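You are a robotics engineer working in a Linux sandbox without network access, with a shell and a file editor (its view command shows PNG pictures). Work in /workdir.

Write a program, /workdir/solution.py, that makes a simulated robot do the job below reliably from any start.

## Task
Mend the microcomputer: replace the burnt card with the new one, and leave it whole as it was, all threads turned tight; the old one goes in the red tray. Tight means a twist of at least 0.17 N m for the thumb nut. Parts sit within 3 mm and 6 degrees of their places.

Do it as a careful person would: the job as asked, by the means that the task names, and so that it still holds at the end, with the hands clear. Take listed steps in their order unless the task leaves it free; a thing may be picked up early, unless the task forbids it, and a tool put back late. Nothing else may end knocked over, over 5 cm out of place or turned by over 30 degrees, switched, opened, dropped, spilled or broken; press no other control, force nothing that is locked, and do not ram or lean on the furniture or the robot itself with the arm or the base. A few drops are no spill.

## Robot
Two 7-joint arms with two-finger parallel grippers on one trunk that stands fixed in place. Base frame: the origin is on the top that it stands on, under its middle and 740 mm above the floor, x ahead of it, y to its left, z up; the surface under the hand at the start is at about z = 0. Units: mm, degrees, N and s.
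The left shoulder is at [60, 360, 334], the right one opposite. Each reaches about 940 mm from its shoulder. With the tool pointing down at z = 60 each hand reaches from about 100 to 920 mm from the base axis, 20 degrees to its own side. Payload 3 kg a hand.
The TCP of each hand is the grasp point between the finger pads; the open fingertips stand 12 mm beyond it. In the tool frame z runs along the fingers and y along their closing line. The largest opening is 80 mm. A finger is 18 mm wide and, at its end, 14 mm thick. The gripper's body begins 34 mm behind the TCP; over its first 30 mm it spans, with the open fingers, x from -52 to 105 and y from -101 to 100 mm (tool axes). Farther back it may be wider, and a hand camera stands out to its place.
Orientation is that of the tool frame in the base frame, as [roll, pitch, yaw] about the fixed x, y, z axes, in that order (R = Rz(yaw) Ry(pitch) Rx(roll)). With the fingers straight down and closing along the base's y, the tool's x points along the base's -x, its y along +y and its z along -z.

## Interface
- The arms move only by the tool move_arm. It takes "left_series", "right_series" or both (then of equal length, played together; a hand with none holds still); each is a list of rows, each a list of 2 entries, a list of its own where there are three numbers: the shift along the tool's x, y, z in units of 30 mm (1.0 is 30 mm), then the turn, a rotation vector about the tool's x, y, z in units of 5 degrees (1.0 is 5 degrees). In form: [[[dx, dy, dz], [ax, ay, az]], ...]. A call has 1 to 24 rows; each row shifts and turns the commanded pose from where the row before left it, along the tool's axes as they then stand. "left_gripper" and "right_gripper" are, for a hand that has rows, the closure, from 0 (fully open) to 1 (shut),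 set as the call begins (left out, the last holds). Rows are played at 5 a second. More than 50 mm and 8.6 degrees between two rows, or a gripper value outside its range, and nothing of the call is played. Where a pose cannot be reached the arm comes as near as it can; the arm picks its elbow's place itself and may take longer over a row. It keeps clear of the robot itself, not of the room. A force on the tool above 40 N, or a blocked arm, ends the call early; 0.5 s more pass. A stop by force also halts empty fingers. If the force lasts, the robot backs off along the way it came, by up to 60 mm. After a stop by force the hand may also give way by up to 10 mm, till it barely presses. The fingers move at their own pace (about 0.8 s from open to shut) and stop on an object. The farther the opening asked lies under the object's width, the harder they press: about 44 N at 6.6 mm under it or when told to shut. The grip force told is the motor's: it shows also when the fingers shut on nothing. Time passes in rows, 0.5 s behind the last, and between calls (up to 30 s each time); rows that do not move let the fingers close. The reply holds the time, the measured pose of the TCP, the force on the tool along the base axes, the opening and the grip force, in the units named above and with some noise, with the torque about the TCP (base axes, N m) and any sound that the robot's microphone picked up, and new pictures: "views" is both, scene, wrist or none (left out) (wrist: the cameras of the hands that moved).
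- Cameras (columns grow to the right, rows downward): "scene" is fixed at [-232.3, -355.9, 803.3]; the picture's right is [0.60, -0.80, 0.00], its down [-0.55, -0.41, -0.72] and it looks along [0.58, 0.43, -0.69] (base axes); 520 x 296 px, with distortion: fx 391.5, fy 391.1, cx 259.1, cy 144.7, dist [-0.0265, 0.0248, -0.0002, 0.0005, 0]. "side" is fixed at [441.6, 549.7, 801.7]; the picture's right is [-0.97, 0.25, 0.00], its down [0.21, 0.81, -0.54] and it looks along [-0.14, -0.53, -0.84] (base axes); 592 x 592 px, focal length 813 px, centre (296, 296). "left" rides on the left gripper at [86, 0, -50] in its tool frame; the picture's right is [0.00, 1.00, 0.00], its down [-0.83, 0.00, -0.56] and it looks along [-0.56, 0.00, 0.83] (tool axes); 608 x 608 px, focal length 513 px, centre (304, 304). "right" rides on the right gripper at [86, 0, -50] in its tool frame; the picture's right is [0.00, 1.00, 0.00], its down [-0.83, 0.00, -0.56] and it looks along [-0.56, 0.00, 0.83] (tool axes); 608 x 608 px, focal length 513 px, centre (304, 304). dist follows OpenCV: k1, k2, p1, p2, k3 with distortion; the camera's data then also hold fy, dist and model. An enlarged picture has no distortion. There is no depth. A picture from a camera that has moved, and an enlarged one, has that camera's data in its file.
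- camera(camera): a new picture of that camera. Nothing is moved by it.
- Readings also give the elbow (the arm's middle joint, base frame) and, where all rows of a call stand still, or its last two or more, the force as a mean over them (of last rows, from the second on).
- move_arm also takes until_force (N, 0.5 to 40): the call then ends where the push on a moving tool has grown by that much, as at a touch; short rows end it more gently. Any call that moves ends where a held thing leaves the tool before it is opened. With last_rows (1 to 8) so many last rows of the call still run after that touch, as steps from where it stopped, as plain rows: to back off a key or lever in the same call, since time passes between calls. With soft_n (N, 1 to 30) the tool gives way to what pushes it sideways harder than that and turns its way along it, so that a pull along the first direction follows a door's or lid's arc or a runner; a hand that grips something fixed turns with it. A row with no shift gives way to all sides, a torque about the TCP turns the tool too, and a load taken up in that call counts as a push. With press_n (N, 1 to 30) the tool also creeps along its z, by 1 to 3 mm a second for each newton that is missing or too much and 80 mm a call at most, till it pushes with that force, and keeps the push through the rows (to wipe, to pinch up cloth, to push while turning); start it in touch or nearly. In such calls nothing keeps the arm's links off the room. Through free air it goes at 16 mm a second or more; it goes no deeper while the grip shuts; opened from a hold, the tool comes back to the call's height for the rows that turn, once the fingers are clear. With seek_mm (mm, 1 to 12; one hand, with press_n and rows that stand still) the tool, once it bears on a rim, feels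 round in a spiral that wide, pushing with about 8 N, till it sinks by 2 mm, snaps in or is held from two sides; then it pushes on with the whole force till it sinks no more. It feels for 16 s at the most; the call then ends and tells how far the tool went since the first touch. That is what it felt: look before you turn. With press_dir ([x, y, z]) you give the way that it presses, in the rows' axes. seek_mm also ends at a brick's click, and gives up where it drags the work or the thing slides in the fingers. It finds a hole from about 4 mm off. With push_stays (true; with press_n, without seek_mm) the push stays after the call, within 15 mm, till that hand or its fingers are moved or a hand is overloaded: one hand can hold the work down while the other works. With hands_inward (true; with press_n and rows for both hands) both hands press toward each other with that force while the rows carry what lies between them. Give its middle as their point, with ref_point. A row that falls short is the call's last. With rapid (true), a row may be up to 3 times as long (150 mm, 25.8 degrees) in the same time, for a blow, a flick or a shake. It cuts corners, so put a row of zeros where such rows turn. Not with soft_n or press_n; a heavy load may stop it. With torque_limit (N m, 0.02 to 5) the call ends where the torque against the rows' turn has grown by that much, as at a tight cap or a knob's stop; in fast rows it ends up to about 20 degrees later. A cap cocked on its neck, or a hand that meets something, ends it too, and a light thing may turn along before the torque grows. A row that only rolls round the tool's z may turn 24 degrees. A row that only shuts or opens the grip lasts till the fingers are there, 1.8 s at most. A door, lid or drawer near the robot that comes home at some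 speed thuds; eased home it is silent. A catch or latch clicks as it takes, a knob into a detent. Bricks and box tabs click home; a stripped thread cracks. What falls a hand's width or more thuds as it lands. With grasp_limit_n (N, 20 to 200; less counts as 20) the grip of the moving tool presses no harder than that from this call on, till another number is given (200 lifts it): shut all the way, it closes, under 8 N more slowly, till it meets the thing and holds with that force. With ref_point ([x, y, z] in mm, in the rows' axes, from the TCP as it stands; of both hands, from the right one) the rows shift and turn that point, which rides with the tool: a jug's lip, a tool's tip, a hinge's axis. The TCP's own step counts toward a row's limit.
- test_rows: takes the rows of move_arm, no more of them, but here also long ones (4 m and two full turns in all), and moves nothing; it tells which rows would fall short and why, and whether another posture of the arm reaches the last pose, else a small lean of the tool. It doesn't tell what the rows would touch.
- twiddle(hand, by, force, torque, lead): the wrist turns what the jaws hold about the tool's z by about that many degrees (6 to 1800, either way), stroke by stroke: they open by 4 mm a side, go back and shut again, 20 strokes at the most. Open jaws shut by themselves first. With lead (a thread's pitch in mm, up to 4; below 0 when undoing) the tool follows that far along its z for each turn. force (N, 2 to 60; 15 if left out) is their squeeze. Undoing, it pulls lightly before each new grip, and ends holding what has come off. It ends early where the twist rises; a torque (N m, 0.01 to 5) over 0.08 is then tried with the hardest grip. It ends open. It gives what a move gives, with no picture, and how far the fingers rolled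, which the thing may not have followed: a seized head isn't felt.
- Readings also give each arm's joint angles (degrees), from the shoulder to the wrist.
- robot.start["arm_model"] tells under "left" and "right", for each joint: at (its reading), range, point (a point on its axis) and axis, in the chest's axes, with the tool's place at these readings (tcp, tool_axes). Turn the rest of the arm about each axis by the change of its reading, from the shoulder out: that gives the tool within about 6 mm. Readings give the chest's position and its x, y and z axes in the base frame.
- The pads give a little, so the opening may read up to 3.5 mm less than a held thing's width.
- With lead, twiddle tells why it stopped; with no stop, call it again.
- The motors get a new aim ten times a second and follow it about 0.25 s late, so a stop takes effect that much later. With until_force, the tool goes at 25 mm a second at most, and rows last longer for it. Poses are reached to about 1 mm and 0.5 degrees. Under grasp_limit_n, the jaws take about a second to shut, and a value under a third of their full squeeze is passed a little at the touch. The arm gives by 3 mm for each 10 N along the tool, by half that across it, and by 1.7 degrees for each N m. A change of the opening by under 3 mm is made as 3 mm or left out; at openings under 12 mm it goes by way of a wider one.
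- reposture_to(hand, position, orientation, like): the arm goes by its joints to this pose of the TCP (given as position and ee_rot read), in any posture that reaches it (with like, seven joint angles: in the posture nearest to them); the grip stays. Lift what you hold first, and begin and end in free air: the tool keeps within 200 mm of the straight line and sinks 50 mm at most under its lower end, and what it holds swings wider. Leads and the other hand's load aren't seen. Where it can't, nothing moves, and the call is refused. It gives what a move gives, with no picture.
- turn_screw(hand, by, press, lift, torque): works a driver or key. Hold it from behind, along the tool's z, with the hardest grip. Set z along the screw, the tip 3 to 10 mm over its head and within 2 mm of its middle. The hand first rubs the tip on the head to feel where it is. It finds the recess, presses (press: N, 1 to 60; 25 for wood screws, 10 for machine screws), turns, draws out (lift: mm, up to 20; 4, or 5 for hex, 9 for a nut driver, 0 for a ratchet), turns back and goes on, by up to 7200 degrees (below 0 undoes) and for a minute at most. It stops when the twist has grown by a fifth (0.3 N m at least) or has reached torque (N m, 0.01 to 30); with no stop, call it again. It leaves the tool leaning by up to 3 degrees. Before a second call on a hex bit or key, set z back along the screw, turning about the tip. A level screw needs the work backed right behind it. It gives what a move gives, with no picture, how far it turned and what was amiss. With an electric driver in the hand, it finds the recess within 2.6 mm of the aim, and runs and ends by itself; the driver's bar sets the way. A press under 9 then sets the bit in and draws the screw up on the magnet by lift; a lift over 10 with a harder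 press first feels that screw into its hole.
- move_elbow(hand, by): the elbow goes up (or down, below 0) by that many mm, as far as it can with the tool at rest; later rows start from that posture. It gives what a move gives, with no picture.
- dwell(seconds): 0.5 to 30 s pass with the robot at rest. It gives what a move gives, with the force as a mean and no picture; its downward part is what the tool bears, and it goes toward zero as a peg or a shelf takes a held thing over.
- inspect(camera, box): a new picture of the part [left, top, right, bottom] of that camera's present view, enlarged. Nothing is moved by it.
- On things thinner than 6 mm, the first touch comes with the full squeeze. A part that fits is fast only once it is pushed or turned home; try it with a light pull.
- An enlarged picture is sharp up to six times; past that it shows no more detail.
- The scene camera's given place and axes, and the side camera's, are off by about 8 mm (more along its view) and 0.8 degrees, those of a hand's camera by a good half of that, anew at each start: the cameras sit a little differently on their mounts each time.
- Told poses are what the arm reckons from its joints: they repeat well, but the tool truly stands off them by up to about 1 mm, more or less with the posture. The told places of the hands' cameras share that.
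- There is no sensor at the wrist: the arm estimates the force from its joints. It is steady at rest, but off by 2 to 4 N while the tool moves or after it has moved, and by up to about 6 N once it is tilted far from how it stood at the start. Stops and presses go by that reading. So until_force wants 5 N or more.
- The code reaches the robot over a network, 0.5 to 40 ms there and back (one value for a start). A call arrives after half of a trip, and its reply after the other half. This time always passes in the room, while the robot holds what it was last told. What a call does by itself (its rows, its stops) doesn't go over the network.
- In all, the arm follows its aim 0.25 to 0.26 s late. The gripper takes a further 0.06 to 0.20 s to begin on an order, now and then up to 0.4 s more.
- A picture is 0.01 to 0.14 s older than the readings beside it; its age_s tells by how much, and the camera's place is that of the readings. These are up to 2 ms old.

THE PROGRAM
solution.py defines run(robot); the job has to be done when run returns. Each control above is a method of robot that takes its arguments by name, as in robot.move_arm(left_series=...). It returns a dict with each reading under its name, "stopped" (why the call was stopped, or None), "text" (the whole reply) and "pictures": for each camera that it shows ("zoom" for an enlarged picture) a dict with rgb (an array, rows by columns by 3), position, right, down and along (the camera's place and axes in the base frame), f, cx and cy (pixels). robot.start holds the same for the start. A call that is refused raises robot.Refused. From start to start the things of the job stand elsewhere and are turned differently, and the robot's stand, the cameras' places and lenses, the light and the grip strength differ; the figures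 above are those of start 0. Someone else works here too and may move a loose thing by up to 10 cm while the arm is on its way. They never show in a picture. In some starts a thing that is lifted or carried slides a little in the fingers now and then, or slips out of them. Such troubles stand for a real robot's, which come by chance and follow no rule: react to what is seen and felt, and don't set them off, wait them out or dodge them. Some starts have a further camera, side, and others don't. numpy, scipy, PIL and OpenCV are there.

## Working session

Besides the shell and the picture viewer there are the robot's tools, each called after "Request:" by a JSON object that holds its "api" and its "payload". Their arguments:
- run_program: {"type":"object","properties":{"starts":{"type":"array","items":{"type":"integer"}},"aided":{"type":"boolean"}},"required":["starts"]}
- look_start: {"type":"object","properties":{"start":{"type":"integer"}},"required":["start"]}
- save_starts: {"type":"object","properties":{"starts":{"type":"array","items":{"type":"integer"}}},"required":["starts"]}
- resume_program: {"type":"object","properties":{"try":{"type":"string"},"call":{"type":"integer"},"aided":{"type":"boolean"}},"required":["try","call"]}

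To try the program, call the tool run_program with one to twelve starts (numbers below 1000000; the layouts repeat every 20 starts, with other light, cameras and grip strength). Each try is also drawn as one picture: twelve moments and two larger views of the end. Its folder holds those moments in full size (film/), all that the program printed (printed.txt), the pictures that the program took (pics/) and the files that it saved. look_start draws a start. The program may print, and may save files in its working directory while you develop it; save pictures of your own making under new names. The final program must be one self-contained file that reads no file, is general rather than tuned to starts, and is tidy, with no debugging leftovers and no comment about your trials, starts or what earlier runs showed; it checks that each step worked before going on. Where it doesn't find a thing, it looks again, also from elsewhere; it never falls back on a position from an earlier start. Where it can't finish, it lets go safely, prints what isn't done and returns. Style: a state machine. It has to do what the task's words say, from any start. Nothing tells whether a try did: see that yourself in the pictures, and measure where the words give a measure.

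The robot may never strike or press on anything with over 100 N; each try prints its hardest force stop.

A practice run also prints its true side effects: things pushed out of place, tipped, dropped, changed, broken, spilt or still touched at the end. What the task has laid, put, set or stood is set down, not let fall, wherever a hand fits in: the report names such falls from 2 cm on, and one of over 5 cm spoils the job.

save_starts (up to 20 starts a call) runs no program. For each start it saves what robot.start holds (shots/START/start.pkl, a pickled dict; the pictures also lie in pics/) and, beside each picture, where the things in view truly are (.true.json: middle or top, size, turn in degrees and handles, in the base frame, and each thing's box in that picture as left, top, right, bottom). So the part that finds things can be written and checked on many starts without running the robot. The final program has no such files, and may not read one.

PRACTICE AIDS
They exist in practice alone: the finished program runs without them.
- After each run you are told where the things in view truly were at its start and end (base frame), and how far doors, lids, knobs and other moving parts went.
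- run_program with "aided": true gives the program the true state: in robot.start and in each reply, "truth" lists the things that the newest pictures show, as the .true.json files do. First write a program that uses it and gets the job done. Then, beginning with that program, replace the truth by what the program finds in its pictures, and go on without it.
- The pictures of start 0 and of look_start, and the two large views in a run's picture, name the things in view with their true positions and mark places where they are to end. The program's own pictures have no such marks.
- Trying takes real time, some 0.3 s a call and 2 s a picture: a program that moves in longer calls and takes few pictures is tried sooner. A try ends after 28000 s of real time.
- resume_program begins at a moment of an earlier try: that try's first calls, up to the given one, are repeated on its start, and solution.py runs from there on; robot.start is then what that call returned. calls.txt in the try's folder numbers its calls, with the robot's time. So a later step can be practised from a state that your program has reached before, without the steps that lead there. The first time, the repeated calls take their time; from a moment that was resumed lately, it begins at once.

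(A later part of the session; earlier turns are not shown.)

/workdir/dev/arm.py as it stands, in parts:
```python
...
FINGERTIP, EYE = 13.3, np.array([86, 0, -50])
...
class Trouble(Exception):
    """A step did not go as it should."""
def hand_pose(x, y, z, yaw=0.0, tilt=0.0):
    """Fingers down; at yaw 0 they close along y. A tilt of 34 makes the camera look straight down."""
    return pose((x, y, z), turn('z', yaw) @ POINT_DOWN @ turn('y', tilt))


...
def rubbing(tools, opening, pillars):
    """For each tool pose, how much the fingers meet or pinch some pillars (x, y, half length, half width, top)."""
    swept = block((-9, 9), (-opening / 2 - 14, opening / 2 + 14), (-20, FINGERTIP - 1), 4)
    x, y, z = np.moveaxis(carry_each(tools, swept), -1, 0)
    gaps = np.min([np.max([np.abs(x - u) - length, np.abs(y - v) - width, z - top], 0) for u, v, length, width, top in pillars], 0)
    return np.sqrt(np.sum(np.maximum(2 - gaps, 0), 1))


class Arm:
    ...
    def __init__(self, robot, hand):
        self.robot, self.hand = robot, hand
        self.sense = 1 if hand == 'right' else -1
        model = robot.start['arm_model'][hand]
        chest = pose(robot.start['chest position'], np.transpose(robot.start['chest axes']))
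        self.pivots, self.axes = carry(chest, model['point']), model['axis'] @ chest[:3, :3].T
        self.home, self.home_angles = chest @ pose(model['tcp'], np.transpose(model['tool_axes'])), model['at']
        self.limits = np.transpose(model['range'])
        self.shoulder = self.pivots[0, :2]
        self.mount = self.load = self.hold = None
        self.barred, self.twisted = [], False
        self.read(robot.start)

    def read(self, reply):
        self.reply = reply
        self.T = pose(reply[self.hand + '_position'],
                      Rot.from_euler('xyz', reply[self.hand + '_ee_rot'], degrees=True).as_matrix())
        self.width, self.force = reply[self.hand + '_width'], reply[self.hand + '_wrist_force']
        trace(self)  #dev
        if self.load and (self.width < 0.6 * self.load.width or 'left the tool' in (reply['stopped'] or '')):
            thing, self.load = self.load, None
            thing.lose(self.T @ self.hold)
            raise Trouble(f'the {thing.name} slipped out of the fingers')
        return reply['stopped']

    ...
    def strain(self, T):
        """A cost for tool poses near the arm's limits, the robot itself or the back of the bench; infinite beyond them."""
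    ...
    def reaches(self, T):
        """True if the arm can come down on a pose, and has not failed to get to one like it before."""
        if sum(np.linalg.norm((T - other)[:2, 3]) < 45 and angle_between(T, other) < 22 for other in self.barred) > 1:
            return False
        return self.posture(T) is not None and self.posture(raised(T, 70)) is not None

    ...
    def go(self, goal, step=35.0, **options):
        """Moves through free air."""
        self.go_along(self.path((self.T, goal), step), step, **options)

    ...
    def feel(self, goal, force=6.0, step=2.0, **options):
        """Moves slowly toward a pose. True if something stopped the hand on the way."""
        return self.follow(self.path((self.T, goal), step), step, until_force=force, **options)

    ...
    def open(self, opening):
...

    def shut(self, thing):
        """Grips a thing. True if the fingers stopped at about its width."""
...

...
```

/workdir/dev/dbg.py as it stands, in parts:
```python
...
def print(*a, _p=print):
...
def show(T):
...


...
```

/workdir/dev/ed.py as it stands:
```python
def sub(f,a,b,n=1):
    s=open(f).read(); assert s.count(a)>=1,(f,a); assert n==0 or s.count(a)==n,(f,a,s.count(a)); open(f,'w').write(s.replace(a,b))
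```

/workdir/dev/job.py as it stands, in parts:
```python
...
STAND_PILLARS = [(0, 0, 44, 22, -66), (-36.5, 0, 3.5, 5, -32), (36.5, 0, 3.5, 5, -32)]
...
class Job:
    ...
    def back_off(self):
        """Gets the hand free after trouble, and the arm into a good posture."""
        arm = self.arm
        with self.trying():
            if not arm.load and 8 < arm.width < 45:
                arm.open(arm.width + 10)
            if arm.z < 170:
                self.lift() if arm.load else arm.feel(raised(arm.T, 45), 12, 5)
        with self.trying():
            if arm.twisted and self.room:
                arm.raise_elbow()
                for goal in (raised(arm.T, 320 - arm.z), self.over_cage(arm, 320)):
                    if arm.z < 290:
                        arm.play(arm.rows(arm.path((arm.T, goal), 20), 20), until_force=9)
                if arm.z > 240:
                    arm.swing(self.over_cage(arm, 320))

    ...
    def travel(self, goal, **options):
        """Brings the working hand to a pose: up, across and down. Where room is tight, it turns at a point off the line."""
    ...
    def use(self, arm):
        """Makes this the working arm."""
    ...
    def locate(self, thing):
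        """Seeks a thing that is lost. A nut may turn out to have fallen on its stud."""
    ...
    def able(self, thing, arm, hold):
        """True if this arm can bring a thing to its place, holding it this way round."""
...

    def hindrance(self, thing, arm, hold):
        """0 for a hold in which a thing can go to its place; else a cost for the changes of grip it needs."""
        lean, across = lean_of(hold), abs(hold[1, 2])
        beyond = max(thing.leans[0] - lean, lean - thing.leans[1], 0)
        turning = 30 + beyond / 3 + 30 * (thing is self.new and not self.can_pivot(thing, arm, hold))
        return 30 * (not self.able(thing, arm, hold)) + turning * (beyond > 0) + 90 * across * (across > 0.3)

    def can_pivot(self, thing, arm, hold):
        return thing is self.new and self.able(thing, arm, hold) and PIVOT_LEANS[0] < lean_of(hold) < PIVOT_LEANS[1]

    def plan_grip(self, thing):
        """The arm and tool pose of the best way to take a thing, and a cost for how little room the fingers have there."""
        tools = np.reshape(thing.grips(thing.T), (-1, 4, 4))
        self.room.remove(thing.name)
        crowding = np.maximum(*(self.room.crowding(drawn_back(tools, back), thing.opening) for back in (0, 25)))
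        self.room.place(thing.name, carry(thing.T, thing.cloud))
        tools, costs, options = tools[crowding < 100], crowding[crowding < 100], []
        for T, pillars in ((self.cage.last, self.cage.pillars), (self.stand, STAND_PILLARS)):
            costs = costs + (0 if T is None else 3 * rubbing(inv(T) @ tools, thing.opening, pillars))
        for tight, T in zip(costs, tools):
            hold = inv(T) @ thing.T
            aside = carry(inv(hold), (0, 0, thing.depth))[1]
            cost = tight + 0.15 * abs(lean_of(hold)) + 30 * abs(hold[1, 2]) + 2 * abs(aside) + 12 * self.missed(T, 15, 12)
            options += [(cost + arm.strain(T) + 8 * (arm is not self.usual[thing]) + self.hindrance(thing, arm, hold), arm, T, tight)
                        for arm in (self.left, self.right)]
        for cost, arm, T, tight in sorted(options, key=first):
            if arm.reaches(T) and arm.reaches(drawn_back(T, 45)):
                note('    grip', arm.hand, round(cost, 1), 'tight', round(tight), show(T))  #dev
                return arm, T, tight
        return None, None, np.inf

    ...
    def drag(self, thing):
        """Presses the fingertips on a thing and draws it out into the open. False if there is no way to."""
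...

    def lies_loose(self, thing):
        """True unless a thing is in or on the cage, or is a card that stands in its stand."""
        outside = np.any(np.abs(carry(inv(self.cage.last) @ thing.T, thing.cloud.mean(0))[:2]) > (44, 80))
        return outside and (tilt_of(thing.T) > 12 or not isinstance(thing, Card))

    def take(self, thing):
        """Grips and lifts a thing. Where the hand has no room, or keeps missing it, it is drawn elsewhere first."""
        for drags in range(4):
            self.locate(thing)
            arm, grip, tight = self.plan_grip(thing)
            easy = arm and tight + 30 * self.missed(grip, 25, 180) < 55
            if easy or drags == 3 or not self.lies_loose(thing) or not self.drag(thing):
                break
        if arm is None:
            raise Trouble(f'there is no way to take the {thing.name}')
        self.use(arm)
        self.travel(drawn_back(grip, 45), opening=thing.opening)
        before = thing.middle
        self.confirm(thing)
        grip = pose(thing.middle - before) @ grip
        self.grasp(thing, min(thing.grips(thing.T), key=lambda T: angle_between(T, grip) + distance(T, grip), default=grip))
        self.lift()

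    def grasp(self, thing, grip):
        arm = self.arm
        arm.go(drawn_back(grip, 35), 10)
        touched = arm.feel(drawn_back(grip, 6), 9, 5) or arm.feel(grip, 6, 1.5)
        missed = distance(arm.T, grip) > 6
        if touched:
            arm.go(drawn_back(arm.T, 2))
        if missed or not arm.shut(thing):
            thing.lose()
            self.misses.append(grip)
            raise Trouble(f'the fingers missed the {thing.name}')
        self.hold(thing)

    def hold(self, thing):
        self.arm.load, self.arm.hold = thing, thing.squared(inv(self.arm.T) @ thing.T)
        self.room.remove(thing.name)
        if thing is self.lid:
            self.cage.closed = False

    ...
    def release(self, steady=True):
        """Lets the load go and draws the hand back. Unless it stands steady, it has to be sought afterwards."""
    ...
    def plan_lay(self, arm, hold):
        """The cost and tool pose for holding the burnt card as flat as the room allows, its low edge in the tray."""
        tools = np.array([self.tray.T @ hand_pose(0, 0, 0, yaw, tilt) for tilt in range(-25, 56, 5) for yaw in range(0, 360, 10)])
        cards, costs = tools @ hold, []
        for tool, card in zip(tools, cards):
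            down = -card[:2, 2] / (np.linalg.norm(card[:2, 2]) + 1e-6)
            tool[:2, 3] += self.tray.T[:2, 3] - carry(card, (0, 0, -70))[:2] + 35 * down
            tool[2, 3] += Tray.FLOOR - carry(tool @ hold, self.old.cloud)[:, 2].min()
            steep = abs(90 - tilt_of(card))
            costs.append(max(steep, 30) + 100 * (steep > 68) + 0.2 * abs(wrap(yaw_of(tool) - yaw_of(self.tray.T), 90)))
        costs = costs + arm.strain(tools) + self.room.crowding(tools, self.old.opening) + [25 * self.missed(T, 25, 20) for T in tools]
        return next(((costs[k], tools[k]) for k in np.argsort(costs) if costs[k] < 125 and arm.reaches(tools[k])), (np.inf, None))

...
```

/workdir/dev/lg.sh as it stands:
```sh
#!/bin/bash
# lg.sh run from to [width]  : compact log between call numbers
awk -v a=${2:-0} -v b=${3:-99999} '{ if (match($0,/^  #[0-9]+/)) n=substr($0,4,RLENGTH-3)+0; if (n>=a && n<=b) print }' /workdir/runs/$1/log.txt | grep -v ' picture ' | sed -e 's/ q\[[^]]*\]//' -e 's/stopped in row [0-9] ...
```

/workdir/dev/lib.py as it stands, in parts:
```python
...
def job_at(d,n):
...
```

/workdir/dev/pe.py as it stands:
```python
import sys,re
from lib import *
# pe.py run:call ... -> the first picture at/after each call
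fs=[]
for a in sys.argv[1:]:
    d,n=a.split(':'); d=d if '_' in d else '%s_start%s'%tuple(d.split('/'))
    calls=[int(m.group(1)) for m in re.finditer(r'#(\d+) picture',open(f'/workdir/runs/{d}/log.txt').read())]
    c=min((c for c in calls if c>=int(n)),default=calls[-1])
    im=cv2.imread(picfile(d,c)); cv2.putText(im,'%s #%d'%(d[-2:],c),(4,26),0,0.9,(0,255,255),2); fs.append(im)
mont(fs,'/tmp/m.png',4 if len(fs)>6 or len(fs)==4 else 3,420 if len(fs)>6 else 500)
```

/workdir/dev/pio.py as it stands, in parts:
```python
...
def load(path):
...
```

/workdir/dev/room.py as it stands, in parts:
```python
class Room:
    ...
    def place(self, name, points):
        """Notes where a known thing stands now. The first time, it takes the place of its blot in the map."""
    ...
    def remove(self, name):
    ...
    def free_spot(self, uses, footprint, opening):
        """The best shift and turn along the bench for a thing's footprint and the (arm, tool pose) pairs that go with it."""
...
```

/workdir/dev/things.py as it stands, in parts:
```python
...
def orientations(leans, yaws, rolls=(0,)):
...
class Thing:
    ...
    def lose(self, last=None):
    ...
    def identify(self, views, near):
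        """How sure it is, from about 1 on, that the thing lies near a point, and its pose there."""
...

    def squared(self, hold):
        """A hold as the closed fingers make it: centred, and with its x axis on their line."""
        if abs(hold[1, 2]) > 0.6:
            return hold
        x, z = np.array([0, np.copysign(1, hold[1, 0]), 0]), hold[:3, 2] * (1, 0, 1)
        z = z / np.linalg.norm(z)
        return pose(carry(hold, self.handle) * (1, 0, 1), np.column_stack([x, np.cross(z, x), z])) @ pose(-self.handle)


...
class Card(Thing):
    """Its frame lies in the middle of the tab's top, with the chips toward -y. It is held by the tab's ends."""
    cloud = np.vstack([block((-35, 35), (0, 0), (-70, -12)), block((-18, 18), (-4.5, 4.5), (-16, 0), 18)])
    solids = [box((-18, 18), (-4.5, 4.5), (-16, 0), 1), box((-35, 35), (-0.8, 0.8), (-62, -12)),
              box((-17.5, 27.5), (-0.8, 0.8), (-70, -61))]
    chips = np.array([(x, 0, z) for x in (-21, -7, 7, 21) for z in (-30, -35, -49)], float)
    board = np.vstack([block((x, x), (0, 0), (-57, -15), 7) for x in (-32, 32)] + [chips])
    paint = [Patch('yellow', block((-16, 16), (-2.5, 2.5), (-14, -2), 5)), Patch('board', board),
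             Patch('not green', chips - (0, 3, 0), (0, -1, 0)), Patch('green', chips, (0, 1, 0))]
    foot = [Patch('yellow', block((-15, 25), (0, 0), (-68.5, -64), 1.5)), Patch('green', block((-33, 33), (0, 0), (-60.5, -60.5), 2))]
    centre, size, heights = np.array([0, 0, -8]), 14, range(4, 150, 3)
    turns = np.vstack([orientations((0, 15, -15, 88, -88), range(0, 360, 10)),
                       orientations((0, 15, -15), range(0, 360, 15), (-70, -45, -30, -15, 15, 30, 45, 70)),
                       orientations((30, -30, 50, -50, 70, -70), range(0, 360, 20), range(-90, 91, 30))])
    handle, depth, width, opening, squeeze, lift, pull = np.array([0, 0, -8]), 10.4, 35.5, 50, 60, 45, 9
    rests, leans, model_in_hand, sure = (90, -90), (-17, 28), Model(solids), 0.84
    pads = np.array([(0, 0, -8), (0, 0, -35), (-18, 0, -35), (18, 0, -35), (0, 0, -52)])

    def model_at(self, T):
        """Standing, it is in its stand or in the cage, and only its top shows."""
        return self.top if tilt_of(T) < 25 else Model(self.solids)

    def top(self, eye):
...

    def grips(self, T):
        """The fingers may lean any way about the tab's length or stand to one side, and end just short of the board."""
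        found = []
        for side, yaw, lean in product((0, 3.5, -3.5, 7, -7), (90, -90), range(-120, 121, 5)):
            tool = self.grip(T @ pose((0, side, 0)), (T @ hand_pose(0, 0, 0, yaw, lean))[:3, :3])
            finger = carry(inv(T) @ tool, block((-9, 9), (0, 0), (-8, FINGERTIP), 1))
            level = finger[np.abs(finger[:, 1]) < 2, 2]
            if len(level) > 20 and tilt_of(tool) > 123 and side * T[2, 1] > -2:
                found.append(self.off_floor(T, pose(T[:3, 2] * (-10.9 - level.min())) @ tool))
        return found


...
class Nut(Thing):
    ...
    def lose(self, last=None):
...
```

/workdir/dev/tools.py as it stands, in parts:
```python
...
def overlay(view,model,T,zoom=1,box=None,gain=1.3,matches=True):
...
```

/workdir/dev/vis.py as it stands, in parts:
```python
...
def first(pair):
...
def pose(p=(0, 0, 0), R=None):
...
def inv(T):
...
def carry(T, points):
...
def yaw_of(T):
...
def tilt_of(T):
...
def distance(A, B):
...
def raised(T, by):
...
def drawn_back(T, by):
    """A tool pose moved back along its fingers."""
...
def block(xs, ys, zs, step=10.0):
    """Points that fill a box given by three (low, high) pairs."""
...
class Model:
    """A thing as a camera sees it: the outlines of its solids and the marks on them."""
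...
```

```bash
cd /workdir/dev && ./lg.sh 025_start127 70 90 2>/dev/null | cut -c1-170 | head -40; echo; ./lq.sh 025_start129 212 260 150 | grep -v routes
```

```text
in hand [-0.48 0.31 1.35 | -178.47 0.30 -89.99] share 1
hold [-0.48 0.31 1.35 | -178.47 0.30 -89.99] lean 1.5 share 1
AT right nut [280.6  19.3 134.5] yaw -52.4 tilt 1.9
STATE put the right nut aside call 70
spot [372 -44 0 | 0 0 0]
#71 t138.0 L go<rise<travel p[280.3 19.0 161.2] y37.6 F[-1.8, -0.8, -0.7] T-0.08 w22.8 
#72 t140.0 L travel<touch_bench<put_down p[372.8 -44.9 92.7] y0.3 F[-0.4, 0.1, -1.4] T-0.04 w22.4 
#73 t142.3 L go<descend<travel p[371.3 -43.3 49.1] y-0.2 F[-0.6, -0.2, 1.0] T0.06 w22.4 
#74 t143.8 L feel<lower<touch_bench p[371.8 -44.4 28.5] y-0.2 F[-0.3, 1.3, -0.8] T0.13 w22.4 
#75 t145.9 L feel<lower<touch_bench p[372.0 -44.2 23.1] y0.3 F[0.4, -0.1, -0.6] T0.12 w22.4 TOUCH
AT right nut [372.4 -43.9  13.2] yaw -89.7 tilt 0.0
#76 t146.9 L open<release<put_down p[372.0 -44.2 23.1] y0.3 F[0.5, -0.1, -1.4] T0.11 w35.6 
#77 t148.2 L go<release<put_down p[372.5 -44.0 67.8] y0.3 F[1.3, -0.4, -0.6] T-0.06 w35.6 
refit right nut [371.39 -44.51 25.16 | 0.62 0.18 -89.70] share 0.29 [0.72]
TROUBLE put the right nut aside the right nut is not where it was
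#79 t149.6 L open<back_off p[372.6 -44.1 67.8] y0.3 F[1.3, -0.4, -0.6] T-0.06 w45.5 
#80 t152.0 L feel<back_off p[373.1 -43.3 112.8] y0.3 F[1.2, -1.3, -0.9] T-0.07 w45.5 
STATE put the right nut aside call 80
#81 t152.9 L go<rise<travel p[373.1 -43.6 149.9] y0.3 F[1.2, 0.5, -1.2] T-0.09 w45.5 
#82 t156.1 L travel<views_of<locate p[373.1 -40.9 167.2] y-100.1 F[-2.0, -1.3, 0.3] T-0.21 w79.5 
#84 t158.7 L travel<views_of<locate p[369.2 -41.9 166.5] y-19.7 F[0.9, -0.3, -1.1] T0.05 w79.5 
examine right nut [372.44 -43.89  16.73] 1.47 [370.87 -44.53 16.54 | -0.28 -0.07 0.08]
AT right nut [370.9 -44.5   8. ] yaw 0.1 tilt 0.0
grip left 0.1 tight 0 [370.87 -44.53 17.54 | 180 0 90]
STATE undo the left nut call 85
#86 t163.1 L travel<withdraw<use p[281.6 89.9 361.0] y-90.5 F[-1.9, 0.4, -1.5] T0.01 w79.5 
#87 t165.1 L swing<stand_by<withdraw p[440.2 360.3 399.8] y0.0 F[0.2, 0.7, 0.0] T-0.09 w79.5 
#88 t168.4 L swing<stand_by<withdraw p[111.1 948.1 399.9] y85.1 F[0.4, -0.3, -1.4] T-0.09 w79.5 
#89 t171.6 R swing<use<see_cage p[440.2 -360.1 399.9] y0.1 F[-1.1, -1.4, 2.3] T-0.02 w79.9 
#90 t174.2 R swing<use<see_cage p[280.4 90.4 360.4] y90.1 F[0.6, 0.2, 0.7] T0.02 w79.9 

#212 t392.7 R feel<grasp<take p[198.6 197.0 83.5] y70.9 F[1.0, 0.1, 1.0] T0.1 w48.8 hardest press of base, trunk or arm so far: 38 N | stops so far: 1
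#213 t394.2 R feel<grasp<take p[198.5 198.2 77.4] y70.9 F[1.8, -1.7, 1.0] T0.1 w48.8 hardest press of base, trunk or arm so far: 38 N | stops so far: 
#214 t395.9 R shut<grasp<take p[198.5 198.2 77.5] y70.9 F[1.9, -1.9, 0.6] T0.06 w35.0 hardest press of base, trunk or arm so far: 38 N | stops so far:
#215 t400.0 R feel<lift<take p[198.6 197.7 122.2] y70.9 F[0.8, -0.3, -2.6] T-0.22 w35.0 hardest press of base, trunk or arm so far: 38 N | stops so fa
hold [0.44 -0.58 2.33 | -179.50 0.12 -89.97] lean 0.5 share 0.86
AT new card [199.1 197.5  84.9] yaw -19.1 tilt 0.7
#217 t402.5 R go<rise<travel p[198.5 198.5 324.9] y70.9 F[0.5, -1.0, -1.6] T-0.06 w34.6 hardest press of base, trunk or arm so far: 38 N | stops so fa
#218 t406.2 R travel<insert p[180.3 53.9 199.7] y89.8 F[1.3, 0.1, -0.6] T-0.03 w0.0 hardest press of base, trunk or arm so far: 38 N | stops so far: 1
TROUBLE put the new card in its slot the new card slipped out of the fingers
STATE put the new card in its slot call 218
#219 t407.6 R travel<views_of<locate p[182.9 50.2 266.5] y120.1 F[1.9, -1.9, -1.6] T-0.12 w79.9 hardest press of base, trunk or arm so far: 38 N | sto
#221 t410.2 R travel<views_of<locate p[177.9 51.5 267.4] y39.6 F[2.4, -1.2, 0.9] T-0.01 w79.9 hardest press of base, trunk or arm so far: 38 N | stops
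examine new card [180.9  53.4 117. ] 1.35 [156.96 50.93 92.86 | 30.88 -30.13 -43.11]
AT new card [180.2  53.7  66.9] yaw -43.1 tilt 42.1
grip right 149.9 tight 99 [157.62 54.93 96.74 | -149.87 0.76 -132.67]
#223 t417.9 R travel<take<fetch p[140.4 68.9 350.7] y47.3 F[2.9, -1.3, 1.5] T-0.08 w50.2 hardest press of base, trunk or arm so far: 38 N | stops so f
#224 t420.6 R go<travel<take p[140.5 70.8 135.4] y46.7 F[1.1, -1.2, 2.8] T0.13 w50.2 hardest press of base, trunk or arm so far: 38 N | stops so far: 
AT new card [180.   53.5  66.4] yaw -43.2 tilt 41.7
#226 t421.7 R go<grasp<take p[145.2 65.6 126.8] y46.9 F[-0.8, -1.5, 2.6] T0.12 w50.2 hardest press of base, trunk or arm so far: 38 N | stops so far: 
#227 t423.7 R feel<grasp<take p[153.1 58.3 105.6] y46.9 F[1.2, -1.6, 4.4] T-0.1 w49.8 hardest press of base, trunk or arm so far: 38 N | stops so far:
#228 t424.5 R go<grasp<take p[152.0 58.8 106.5] y46.9 F[1.4, -0.8, 2.3] T-0.14 w50.2 hardest press of base, trunk or arm so far: 38 N | stops so far: 
TROUBLE put the new card in its slot the fingers missed the new card
#229 t426.8 R feel<back_off p[152.9 58.7 151.7] y46.9 F[1.0, -0.4, -0.2] T-0.34 w50.2 hardest press of base, trunk or arm so far: 38 N | stops so far:
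STATE put the new card in its slot call 229
#230 t431.2 R travel<views_of<locate p[164.1 48.3 236.6] y119.7 F[2.4, -1.1, -0.1] T-0.13 w79.9 hardest press of base, trunk or arm so far: 38 N | sto
#232 t433.8 R travel<views_of<locate p[159.3 49.6 236.7] y40.0 F[0.6, -1.0, 0.2] T0.03 w79.9 hardest press of base, trunk or arm so far: 38 N | stops 
examine new card [162.14  51.33  86.53] 0.98 [153.72 51.36 84.11 | 49.68 -31.74 -44.09]
#234 t439.4 R travel<views_of<places_to_examine p[173.6 -14.4 289.9] y100.3 F[-0.4, 0.0, -0.6] T-0.13 w79.9 hardest press of base, trunk or arm so far
#236 t442.0 R travel<views_of<places_to_examine p[228.7 51.3 290.2] y179.9 F[0.2, -2.4, 1.6] T0.08 w79.9 hardest press of base, trunk or arm so far: 3
#238 t445.4 R travel<views_of<locate p[168.1 50.4 238.4] y159.9 F[2.9, -0.2, -0.5] T0.02 w79.9 hardest press of base, trunk or arm so far: 38 N | stop
#240 t448.0 R travel<views_of<locate p[163.8 48.8 238.9] y79.8 F[2.4, 0.1, -0.8] T-0.05 w79.9 hardest press of base, trunk or arm so far: 38 N | stops
examine new card [164.13  51.73  88.65] 0.98 [156.35 48.46 89 | 47.99 -27.91 -42.05]
#242 t453.3 R travel<views_of<places_to_examine p[321.2 71.1 290.1] y100.3 F[-1.8, -0.2, -1.4] T-0.09 w79.9 hardest press of base, trunk or arm so far
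#244 t455.9 R travel<views_of<places_to_examine p[246.5 113.3 288.9] y19.7 F[1.2, -1.7, 0.4] T-0.04 w79.9 hardest press of base, trunk or arm so far: 
#246 t461.9 R travel<views_of<locate p[147.0 60.9 211.4] y140.4 F[-0.1, 0.2, 0.6] T-0.01 w79.9 hardest press of base, trunk or arm so far: 38 N | stop
#248 t465.9 R travel<views_of<locate p[190.3 79.4 202.4] y19.5 F[0.2, -3.1, 0.1] T-0.11 w79.9 hardest press of base, trunk or arm so far: 38 N | stops
examine new card [144.71  63.23  60.43] 1.45 [157.25 51.21 92.60 | 30.94 -29.68 -43.15]
AT new card [180.4  54.2  66.5] yaw -43.1 tilt 41.8
grip right 162.4 tight 100 [157.93 55.19 96.51 | -150.32 0.82 -132.68]
#250 t473.5 R travel<take<fetch p[140.1 70.0 350.5] y47.1 F[4.4, -1.9, 1.1] T-0.1 w50.2 hardest press of base, trunk or arm so far: 38 N | stops so fa
#251 t476.6 R go<travel<take p[141.3 69.0 135.4] y46.6 F[0.4, -1.1, 2.8] T0.12 w50.2 hardest press of base, trunk or arm so far: 38 N | stops so far: 
AT new card [179.4  54.2  65.9] yaw -41.5 tilt 39.6
#253 t477.5 R go<grasp<take p[145.8 66.5 128.1] y48.6 F[0.2, -0.5, 3.2] T0.1 w50.2 hardest press of base, trunk or arm so far: 38 N | stops so far: 1
#254 t479.4 R feel<grasp<take p[154.2 58.1 105.0] y48.5 F[0.7, -0.7, 2.2] T0.02 w50.2 hardest press of base, trunk or arm so far: 38 N | stops so far:
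#255 t480.2 R go<grasp<take p[154.2 58.0 106.8] y48.5 F[0.0, -1.4, 0.6] T-0.05 w50.2 hardest press of base, trunk or arm so far: 38 N | stops so far: 
TROUBLE put the new card in its slot the fingers missed the new card
#256 t482.7 R feel<back_off p[153.7 58.2 151.6] y48.5 F[0.6, -0.8, -0.6] T-0.07 w50.2 hardest press of base, trunk or arm so far: 38 N | stops so far:
STATE put the new card in its slot call 256
#257 t486.9 R travel<views_of<locate p[164.5 48.4 237.2] y120.2 F[2.6, -1.7, 0.0] T-0.08 w79.9 hardest press of base, trunk or arm so far: 38 N | stop
#259 t489.6 R travel<views_of<locate p[159.7 49.3 237.1] y39.7 F[2.4, -0.7, -0.6] T0.03 w79.9 hardest press of base, trunk or arm so far: 38 N | stops
examine new card [162.34  51.65  86.72] 1.0 [147.70 58.59 84.03 | 37.28 -54.36 -34.55]
```

```bash
cd /workdir/dev && python pe.py 025/129:220 025/129:222 025/129:249 022/81:186 022/83:236 022/90:309 022/86:270 022/92:190 022/93:190 022/94:240 022/94:320 022/83:400
```

```text
(no output)
```

View /tmp/m.png

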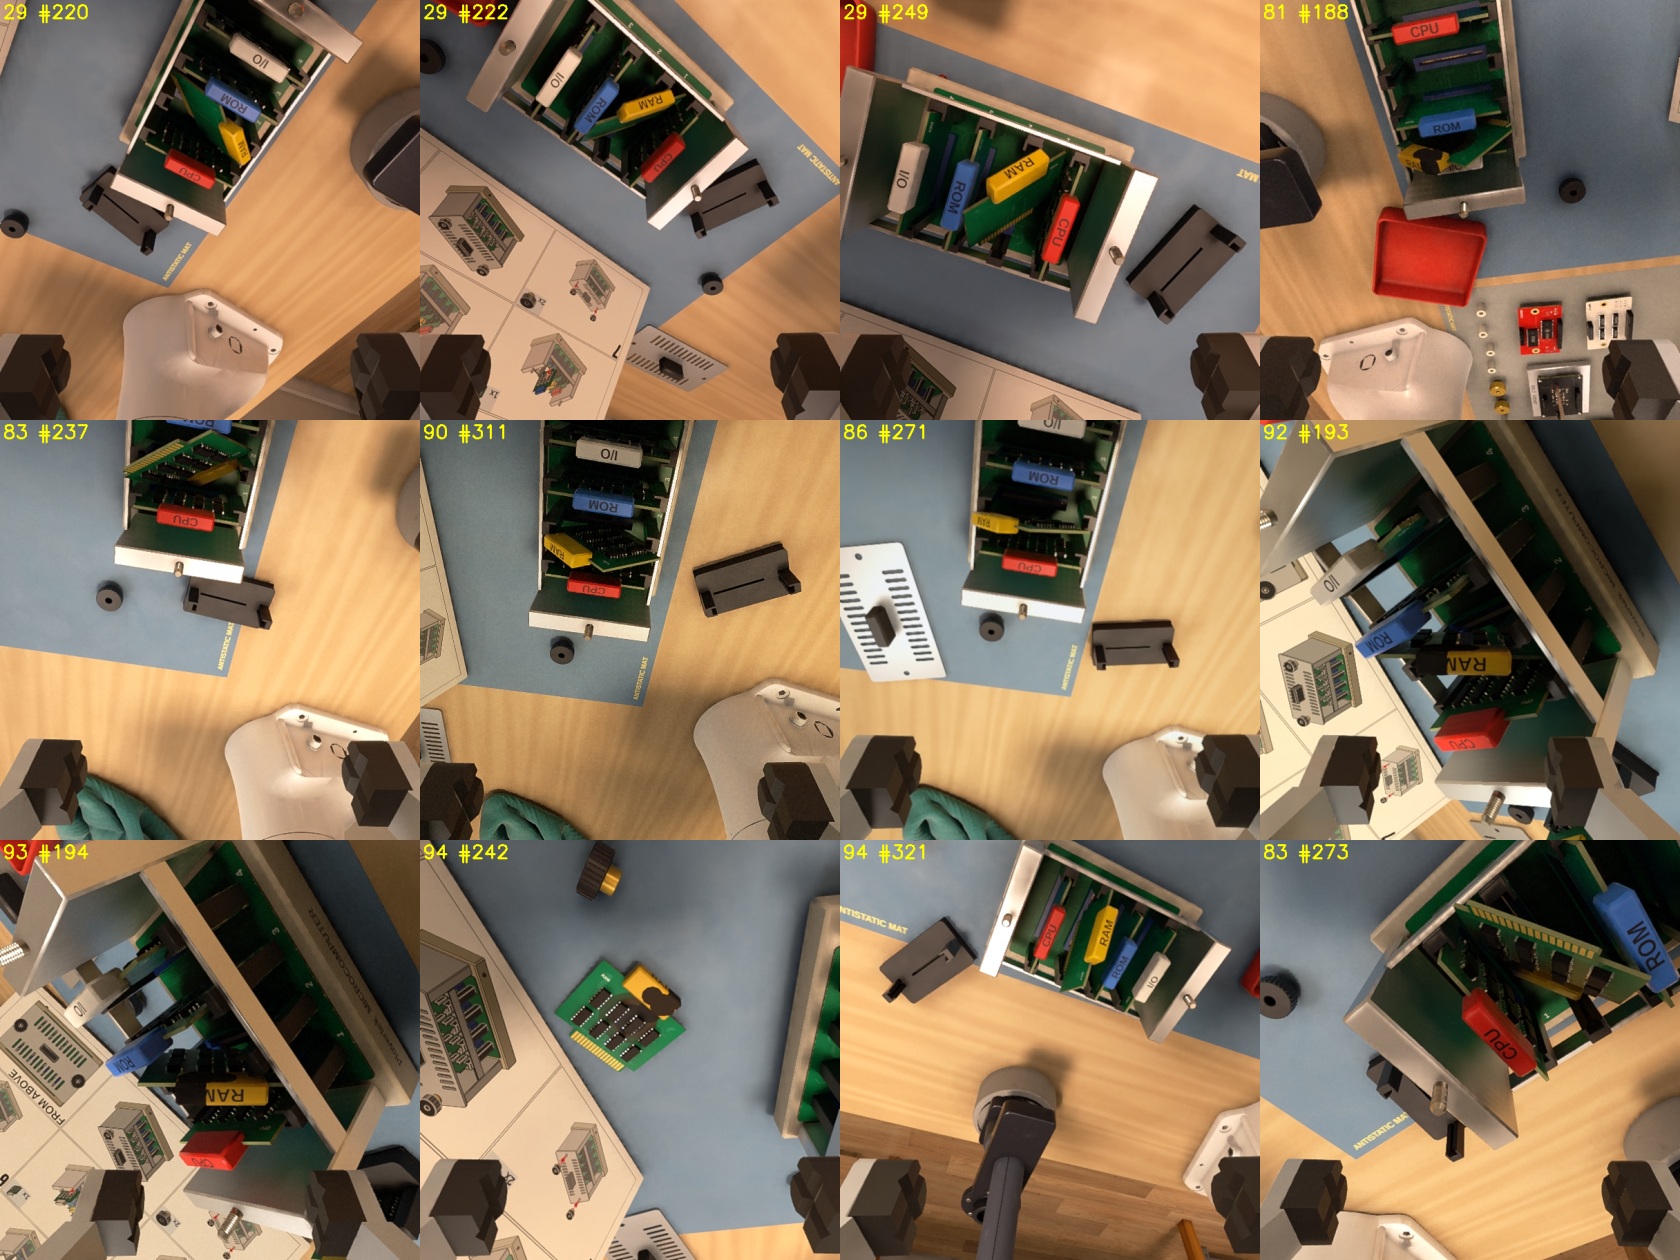

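```bash
cd /workdir/dev && cp job.py job.bak && cp things.py things.bak && cp arm.py arm.bak && ./py <<'EOF'
from ed import sub
sub('things.py','''                       orientations((0, 15, -15), range(0, 360, 15), (-70, -45, -30, -15, 15, 30, 45, 70)),
''','''                       orientations((0, 15, -15), range(0, 360, 15), (-70, -45, -30, -15, 15, 30, 45, 70)),
                       orientations((0, 20, -20), range(0, 360, 20), range(95, 266, 24)),
''')
sub('things.py','''    def grips(self, T):
        """The fingers may lean any way''','''    def pinches(self, T, opening):
        """Tool poses for taking a card that stands on edge by its faces, anywhere along its top."""
        found, yaw = [], yaw_of(T[:, 1:]) + 90
        for half, tilt in product((0, 180), (0, -18, 18)):
            tool = hand_pose(*carry(T, (0, 0, -35)), yaw + half, tilt)
            x, y, z = carry(inv(tool) @ T, self.body).T
            for along, depth in product(range(-42, 43, 6), (6, 10, 15)):
                under = np.abs(x - along) < 9
                tip = z[under].min(initial=np.inf) + depth
                between = y[under & (z < tip)]
                if len(between) > 20 and np.ptp(between) < opening - 7 and tip - z.min() < 40:
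                    found.append(tool @ pose((along, (between.min() + between.max()) / 2, tip - FINGERTIP)))
        return found if abs(T[2, 1]) < 0.75 else []

    def grips(self, T):
        """The fingers may lean any way''')
sub('things.py','''    chips = np.array([(x, 0, z)''','''    body = np.vstack([block((-35, 35), (0, 0), (-62, -12), 2), block((-17, 27), (0, 0), (-70, -64), 2),
                      block((-18, 18), (-4.5, 4.5), (-16, 0), 3)])
    chips = np.array([(x, 0, z)''')
sub('arm.py','''        if self.load and (self.width < 0.6 * self.load.width or''','''        if self.load and (self.width < 0.6 * self.gripped - 0.2 or''')
sub('arm.py','''        self.barred, self.twisted = [], False
''','''        self.barred, self.twisted, self.gripped = [], False, 0.0
''')
sub('job.py','''        self.arm.load, self.arm.hold = thing, thing.squared(inv(self.arm.T) @ thing.T)
''','''        arm = self.arm
        arm.load, arm.hold, arm.gripped = thing, thing.squared(inv(arm.T) @ thing.T), arm.width
''')
sub('things.py','''        if abs(hold[1, 2]) > 0.6:
            return hold
''','''        if abs(hold[1, 2]) > 0.6 or self.is_pinched(hold):
            return hold
''')
sub('things.py','''    def squared(self, hold):''','''    def is_pinched(self, hold):
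        return False

    def squared(self, hold):''')
sub('things.py','''    def pinches(self, T, opening):''','''    def is_pinched(self, hold):
        return abs(hold[1, 1]) > 0.6

    def pinches(self, T, opening):''')
sub('job.py','''        return 30 * (not self.able(thing, arm, hold)) + turning * (beyond > 0) + 90 * across * (across > 0.3)
''','''        awry = 90 * across * (across > 0.3) + 100 * thing.is_pinched(hold)
        return 30 * (not self.able(thing, arm, hold)) + turning * (beyond > 0) + awry
''')
sub('job.py','''        return thing is self.new and self.able(thing, arm, hold) and PIVOT''','''        by_tab = thing is self.new and not thing.is_pinched(hold)
        return by_tab and self.able(thing, arm, hold) and PIVOT''')
sub('job.py','''    def plan_grip(self, thing):
        """The arm and tool pose of the best way to take a thing, and a cost for how little room the fingers have there."""
        tools = np.reshape(thing.grips(thing.T), (-1, 4, 4))
        self.room.remove(thing.name)
        crowding = np.maximum(*(self.room.crowding(drawn_back(tools, back), thing.opening) for back in (0, 25)))
        self.room.place(thing.name, carry(thing.T, thing.cloud))
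        tools, costs, options = tools[crowding < 100], crowding[crowding < 100], []
        for T, pillars in ((self.cage.last, self.cage.pillars), (self.stand, STAND_PILLARS)):
            costs = costs + (0 if T is None else 3 * rubbing(inv(T) @ tools, thing.opening, pillars))
        for tight, T in zip(costs, tools):
''','''    def tightness(self, thing, tools, opening):
        """Of some tool poses at a thing, those that the hand fits in, each with a cost for how little room the fingers have."""
        tools = np.reshape(tools, (-1, 4, 4))
        self.room.remove(thing.name)
        crowding = np.maximum(*(self.room.crowding(drawn_back(tools, back), opening) for back in (0, 25)))
        self.room.place(thing.name, carry(thing.T, thing.cloud))
        tools, costs = tools[crowding < 100], crowding[crowding < 100]
        for T, pillars in ((self.cage.last, self.cage.pillars), (self.stand, STAND_PILLARS)):
            costs = costs + (0 if T is None else 3 * rubbing(inv(T) @ tools, opening, pillars))
        return zip(costs, tools)

    def plan_grip(self, thing):
        """The arm and tool pose of the best way to take a thing, and its tightness."""
        options = []
        for tight, T in self.tightness(thing, thing.grips(thing.T), thing.opening):
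''')
sub('job.py','''    def lies_loose(self, thing):''','''    def plan_pinch(self, card, worst):
        """The arm, tool pose and opening of the best way to take a card by its faces, if that is less tight than `worst`."""
        options = []
        for opening in (13, 20):
            for tight, T in self.tightness(card, card.pinches(card.T, opening), opening):
                tight += 20 * self.missed(T, 10, 180)
                bite = np.sum(np.all(np.abs(carry(inv(T) @ card.T, card.body)) < (9, 20, FINGERTIP), 1))
                options += [(tight + 500 / bite + arm.strain(T) + 3 * (arm is not self.arm), arm, T, opening)
                            for arm in (self.left, self.right) if tight < worst]
        for cost, arm, T, opening in sorted(options, key=first):
            if arm.reaches(T) and arm.reaches(drawn_back(T, 45)):
                note('    pinch', arm.hand, round(cost, 1), 'worst', round(min(worst, 999)), opening, show(T))  #dev
                return arm, T, opening
        return None, None, None

    def fish(self, card, worst):
        """Draws a card that is wedged in the cage out by its faces, and lays it on the bench. False if there is no way to."""
        arm, grip, opening = self.plan_pinch(card, worst) if isinstance(card, Card) else (None,) * 3
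        if arm is None:
            return False
        self.use(arm)
        self.travel(drawn_back(grip, 45), opening=opening)
        self.approach(grip)
        self.misses.append(grip)
        arm.shut(card)
        if arm.width < 0.3 or arm.feel(raised(arm.T, 90), 10, 2.5):
            arm.open(opening)
            card.lose()
            raise Trouble(f'the {card.name} cannot be drawn out of the cage')
        card.T = raised(card.T, 90)
        self.hold(card)
        low = hand_pose(0, 0, 40)
        spot = self.room.free_spot([(arm, low)], block((-50, 50), (-60, 60), (0, 0)), card.opening)
        if spot is None:
            raise Trouble(f'there is no room for the {card.name}')
        self.travel(raised(spot @ low, 70))
        arm.feel(spot @ low, 5, 2)
        self.release(steady=False)
        return True

    def lies_loose(self, thing):''')
sub('job.py','''        """Grips and lifts a thing. Where the hand has no room, or keeps missing it, it is drawn elsewhere first."""
        for drags in range(4):
            self.locate(thing)
            arm, grip, tight = self.plan_grip(thing)
            easy = arm and tight + 30 * self.missed(grip, 25, 180) < 55
            if easy or drags == 3 or not self.lies_loose(thing) or not self.drag(thing):
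                break
''','''        """Grips and lifts a thing. Where the hand has no room, or keeps missing it, it is brought into the open first."""
        for moves in range(4):
            self.locate(thing)
            arm, grip, tight = self.plan_grip(thing)
            tight += 30 * self.missed(grip, 25, 180) if arm else 0
            if tight < 55 or moves == 3 or not (self.drag(thing) if self.lies_loose(thing) else self.fish(thing, tight - 10)):
                break
''')
sub('job.py','''    def grasp(self, thing, grip):
        arm = self.arm
        arm.go(drawn_back(grip, 35), 10)
        touched = arm.feel(drawn_back(grip, 6), 9, 5) or arm.feel(grip, 6, 1.5)
        missed = distance(arm.T, grip) > 6
        if touched:
            arm.go(drawn_back(arm.T, 2))
        if missed or not arm.shut(thing):
''','''    def approach(self, grip):
        """Feels the way to a grip. True if the hand got there, or nearly."""
        arm = self.arm
        arm.go(drawn_back(grip, 35), 10)
        touched = arm.feel(drawn_back(grip, 6), 9, 5) or arm.feel(grip, 6, 1.5)
        there = distance(arm.T, grip) <= 6
        if touched:
            arm.go(drawn_back(arm.T, 2))
        return there

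    def grasp(self, thing, grip):
        if not self.approach(grip) or not self.arm.shut(thing):
''')
sub('job.py','''            steep = abs(90 - tilt_of(card))
''','''            steep = np.degrees(np.arccos(min(abs(card[2, 1]), 1)))
''')
EOF
cat > t22.py <<'EOF'
import re
def note(*a):
    if a[0].startswith(('    grip','    pinch')): print(*a)
ims=[]
for d,n,which in (('025_start129',218,'new'),('022_start81',186,'old'),('022_start83',236,'new'),('022_start90',309,'new'),('022_start86',268,'new'),('022_start92',186,'old'),('022_start93',186,'old'),('022_start94',316,'new')):
    L=open(f'/workdir/runs/{d}/log.txt').read()
    calls=[int(c) for c in re.findall(r'#(\d+) picture',L) if int(c)>=n][:2]
    pl=re.search(r'examine \w+ card \[([^\]]*)\]',L[L.index('#%d picture'%calls[1]):]).group(1)
    job=job_at(d,calls[0]); card=getattr(job,which); job.arm.load=None; job.misses=[]
    views=[VC(d,c) for c in calls]; t=time.time()
    s,T=card.identify(views,np.array([float(x) for x in pl.split()]))
    print(d,calls,'t %.1f score %.2f'%(time.time()-t,s),show(T), 'centre',carry(T,(0,0,-35)).round() if T is not None else '')
    if T is None: continue
    card.T=card.last=T
    t=time.time(); arm,grip,tight=job.plan_grip(card); a,G,o=job.plan_pinch(card,np.inf); print('  t %.1f'%(time.time()-t))
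    for v in views:
        im=overlay(v,Model(Card.solids),T,box='auto'); ims.append(cv2.resize(im,(400,400)))
cv2.imwrite('/tmp/m.png',np.vstack([np.hstack((ims+[ims[0]*0]*3)[i:i+4]) for i in range(0,len(ims),4)]))
EOF
./py < t22.py
```

```text
025_start129 [220, 222] t 4.1 score 1.36 [156.97 50.92 92.86 | 30.87 -30.10 -43.09] centre [180.  54.  67.]
  t 0.3
022_start81 [188, 190] t 3.4 score 0.97 [145.65 0.21 70.38 | 95.86 51.67 -85.11] centre [181.   0.  73.]
  t 0.2
022_start83 [237, 239] t 3.9 score 1.22 [211.38 10.10 40.75 | -150.20 23.55 36.10] centre [231.   3.  69.]
  t 0.2
022_start90 [311, 313] t 3.9 score 1.07 [313.03 121.92 90.21 | 42.87 -76.64 -135.58] centre [312.  87.  84.]
  t 0.2
022_start86 [271, 273] t 3.7 score 0.94 [314.78 23.21 90.56 | 22.64 -72.48 -116.51] centre [313. -10.  81.]
  t 0.2
022_start92 [193, 199] t 3.3 score 0.89 [203.48 45.01 86.32 | 23.82 21.87 -72.66] centre [213.  61.  57.]
  t 0.2
022_start93 [186, 194] t 3.4 score 1.03 [254.27 64.17 88.58 | 8.05 -17.64 -10.17] centre [265.  67.  56.]
  t 0.3
022_start94 [317, 319] t 3.8 score 1.08 [252.90 8.95 113.58 | 5.56 18.57 4.59] centre [242.  11.  81.]
  t 0.4
```

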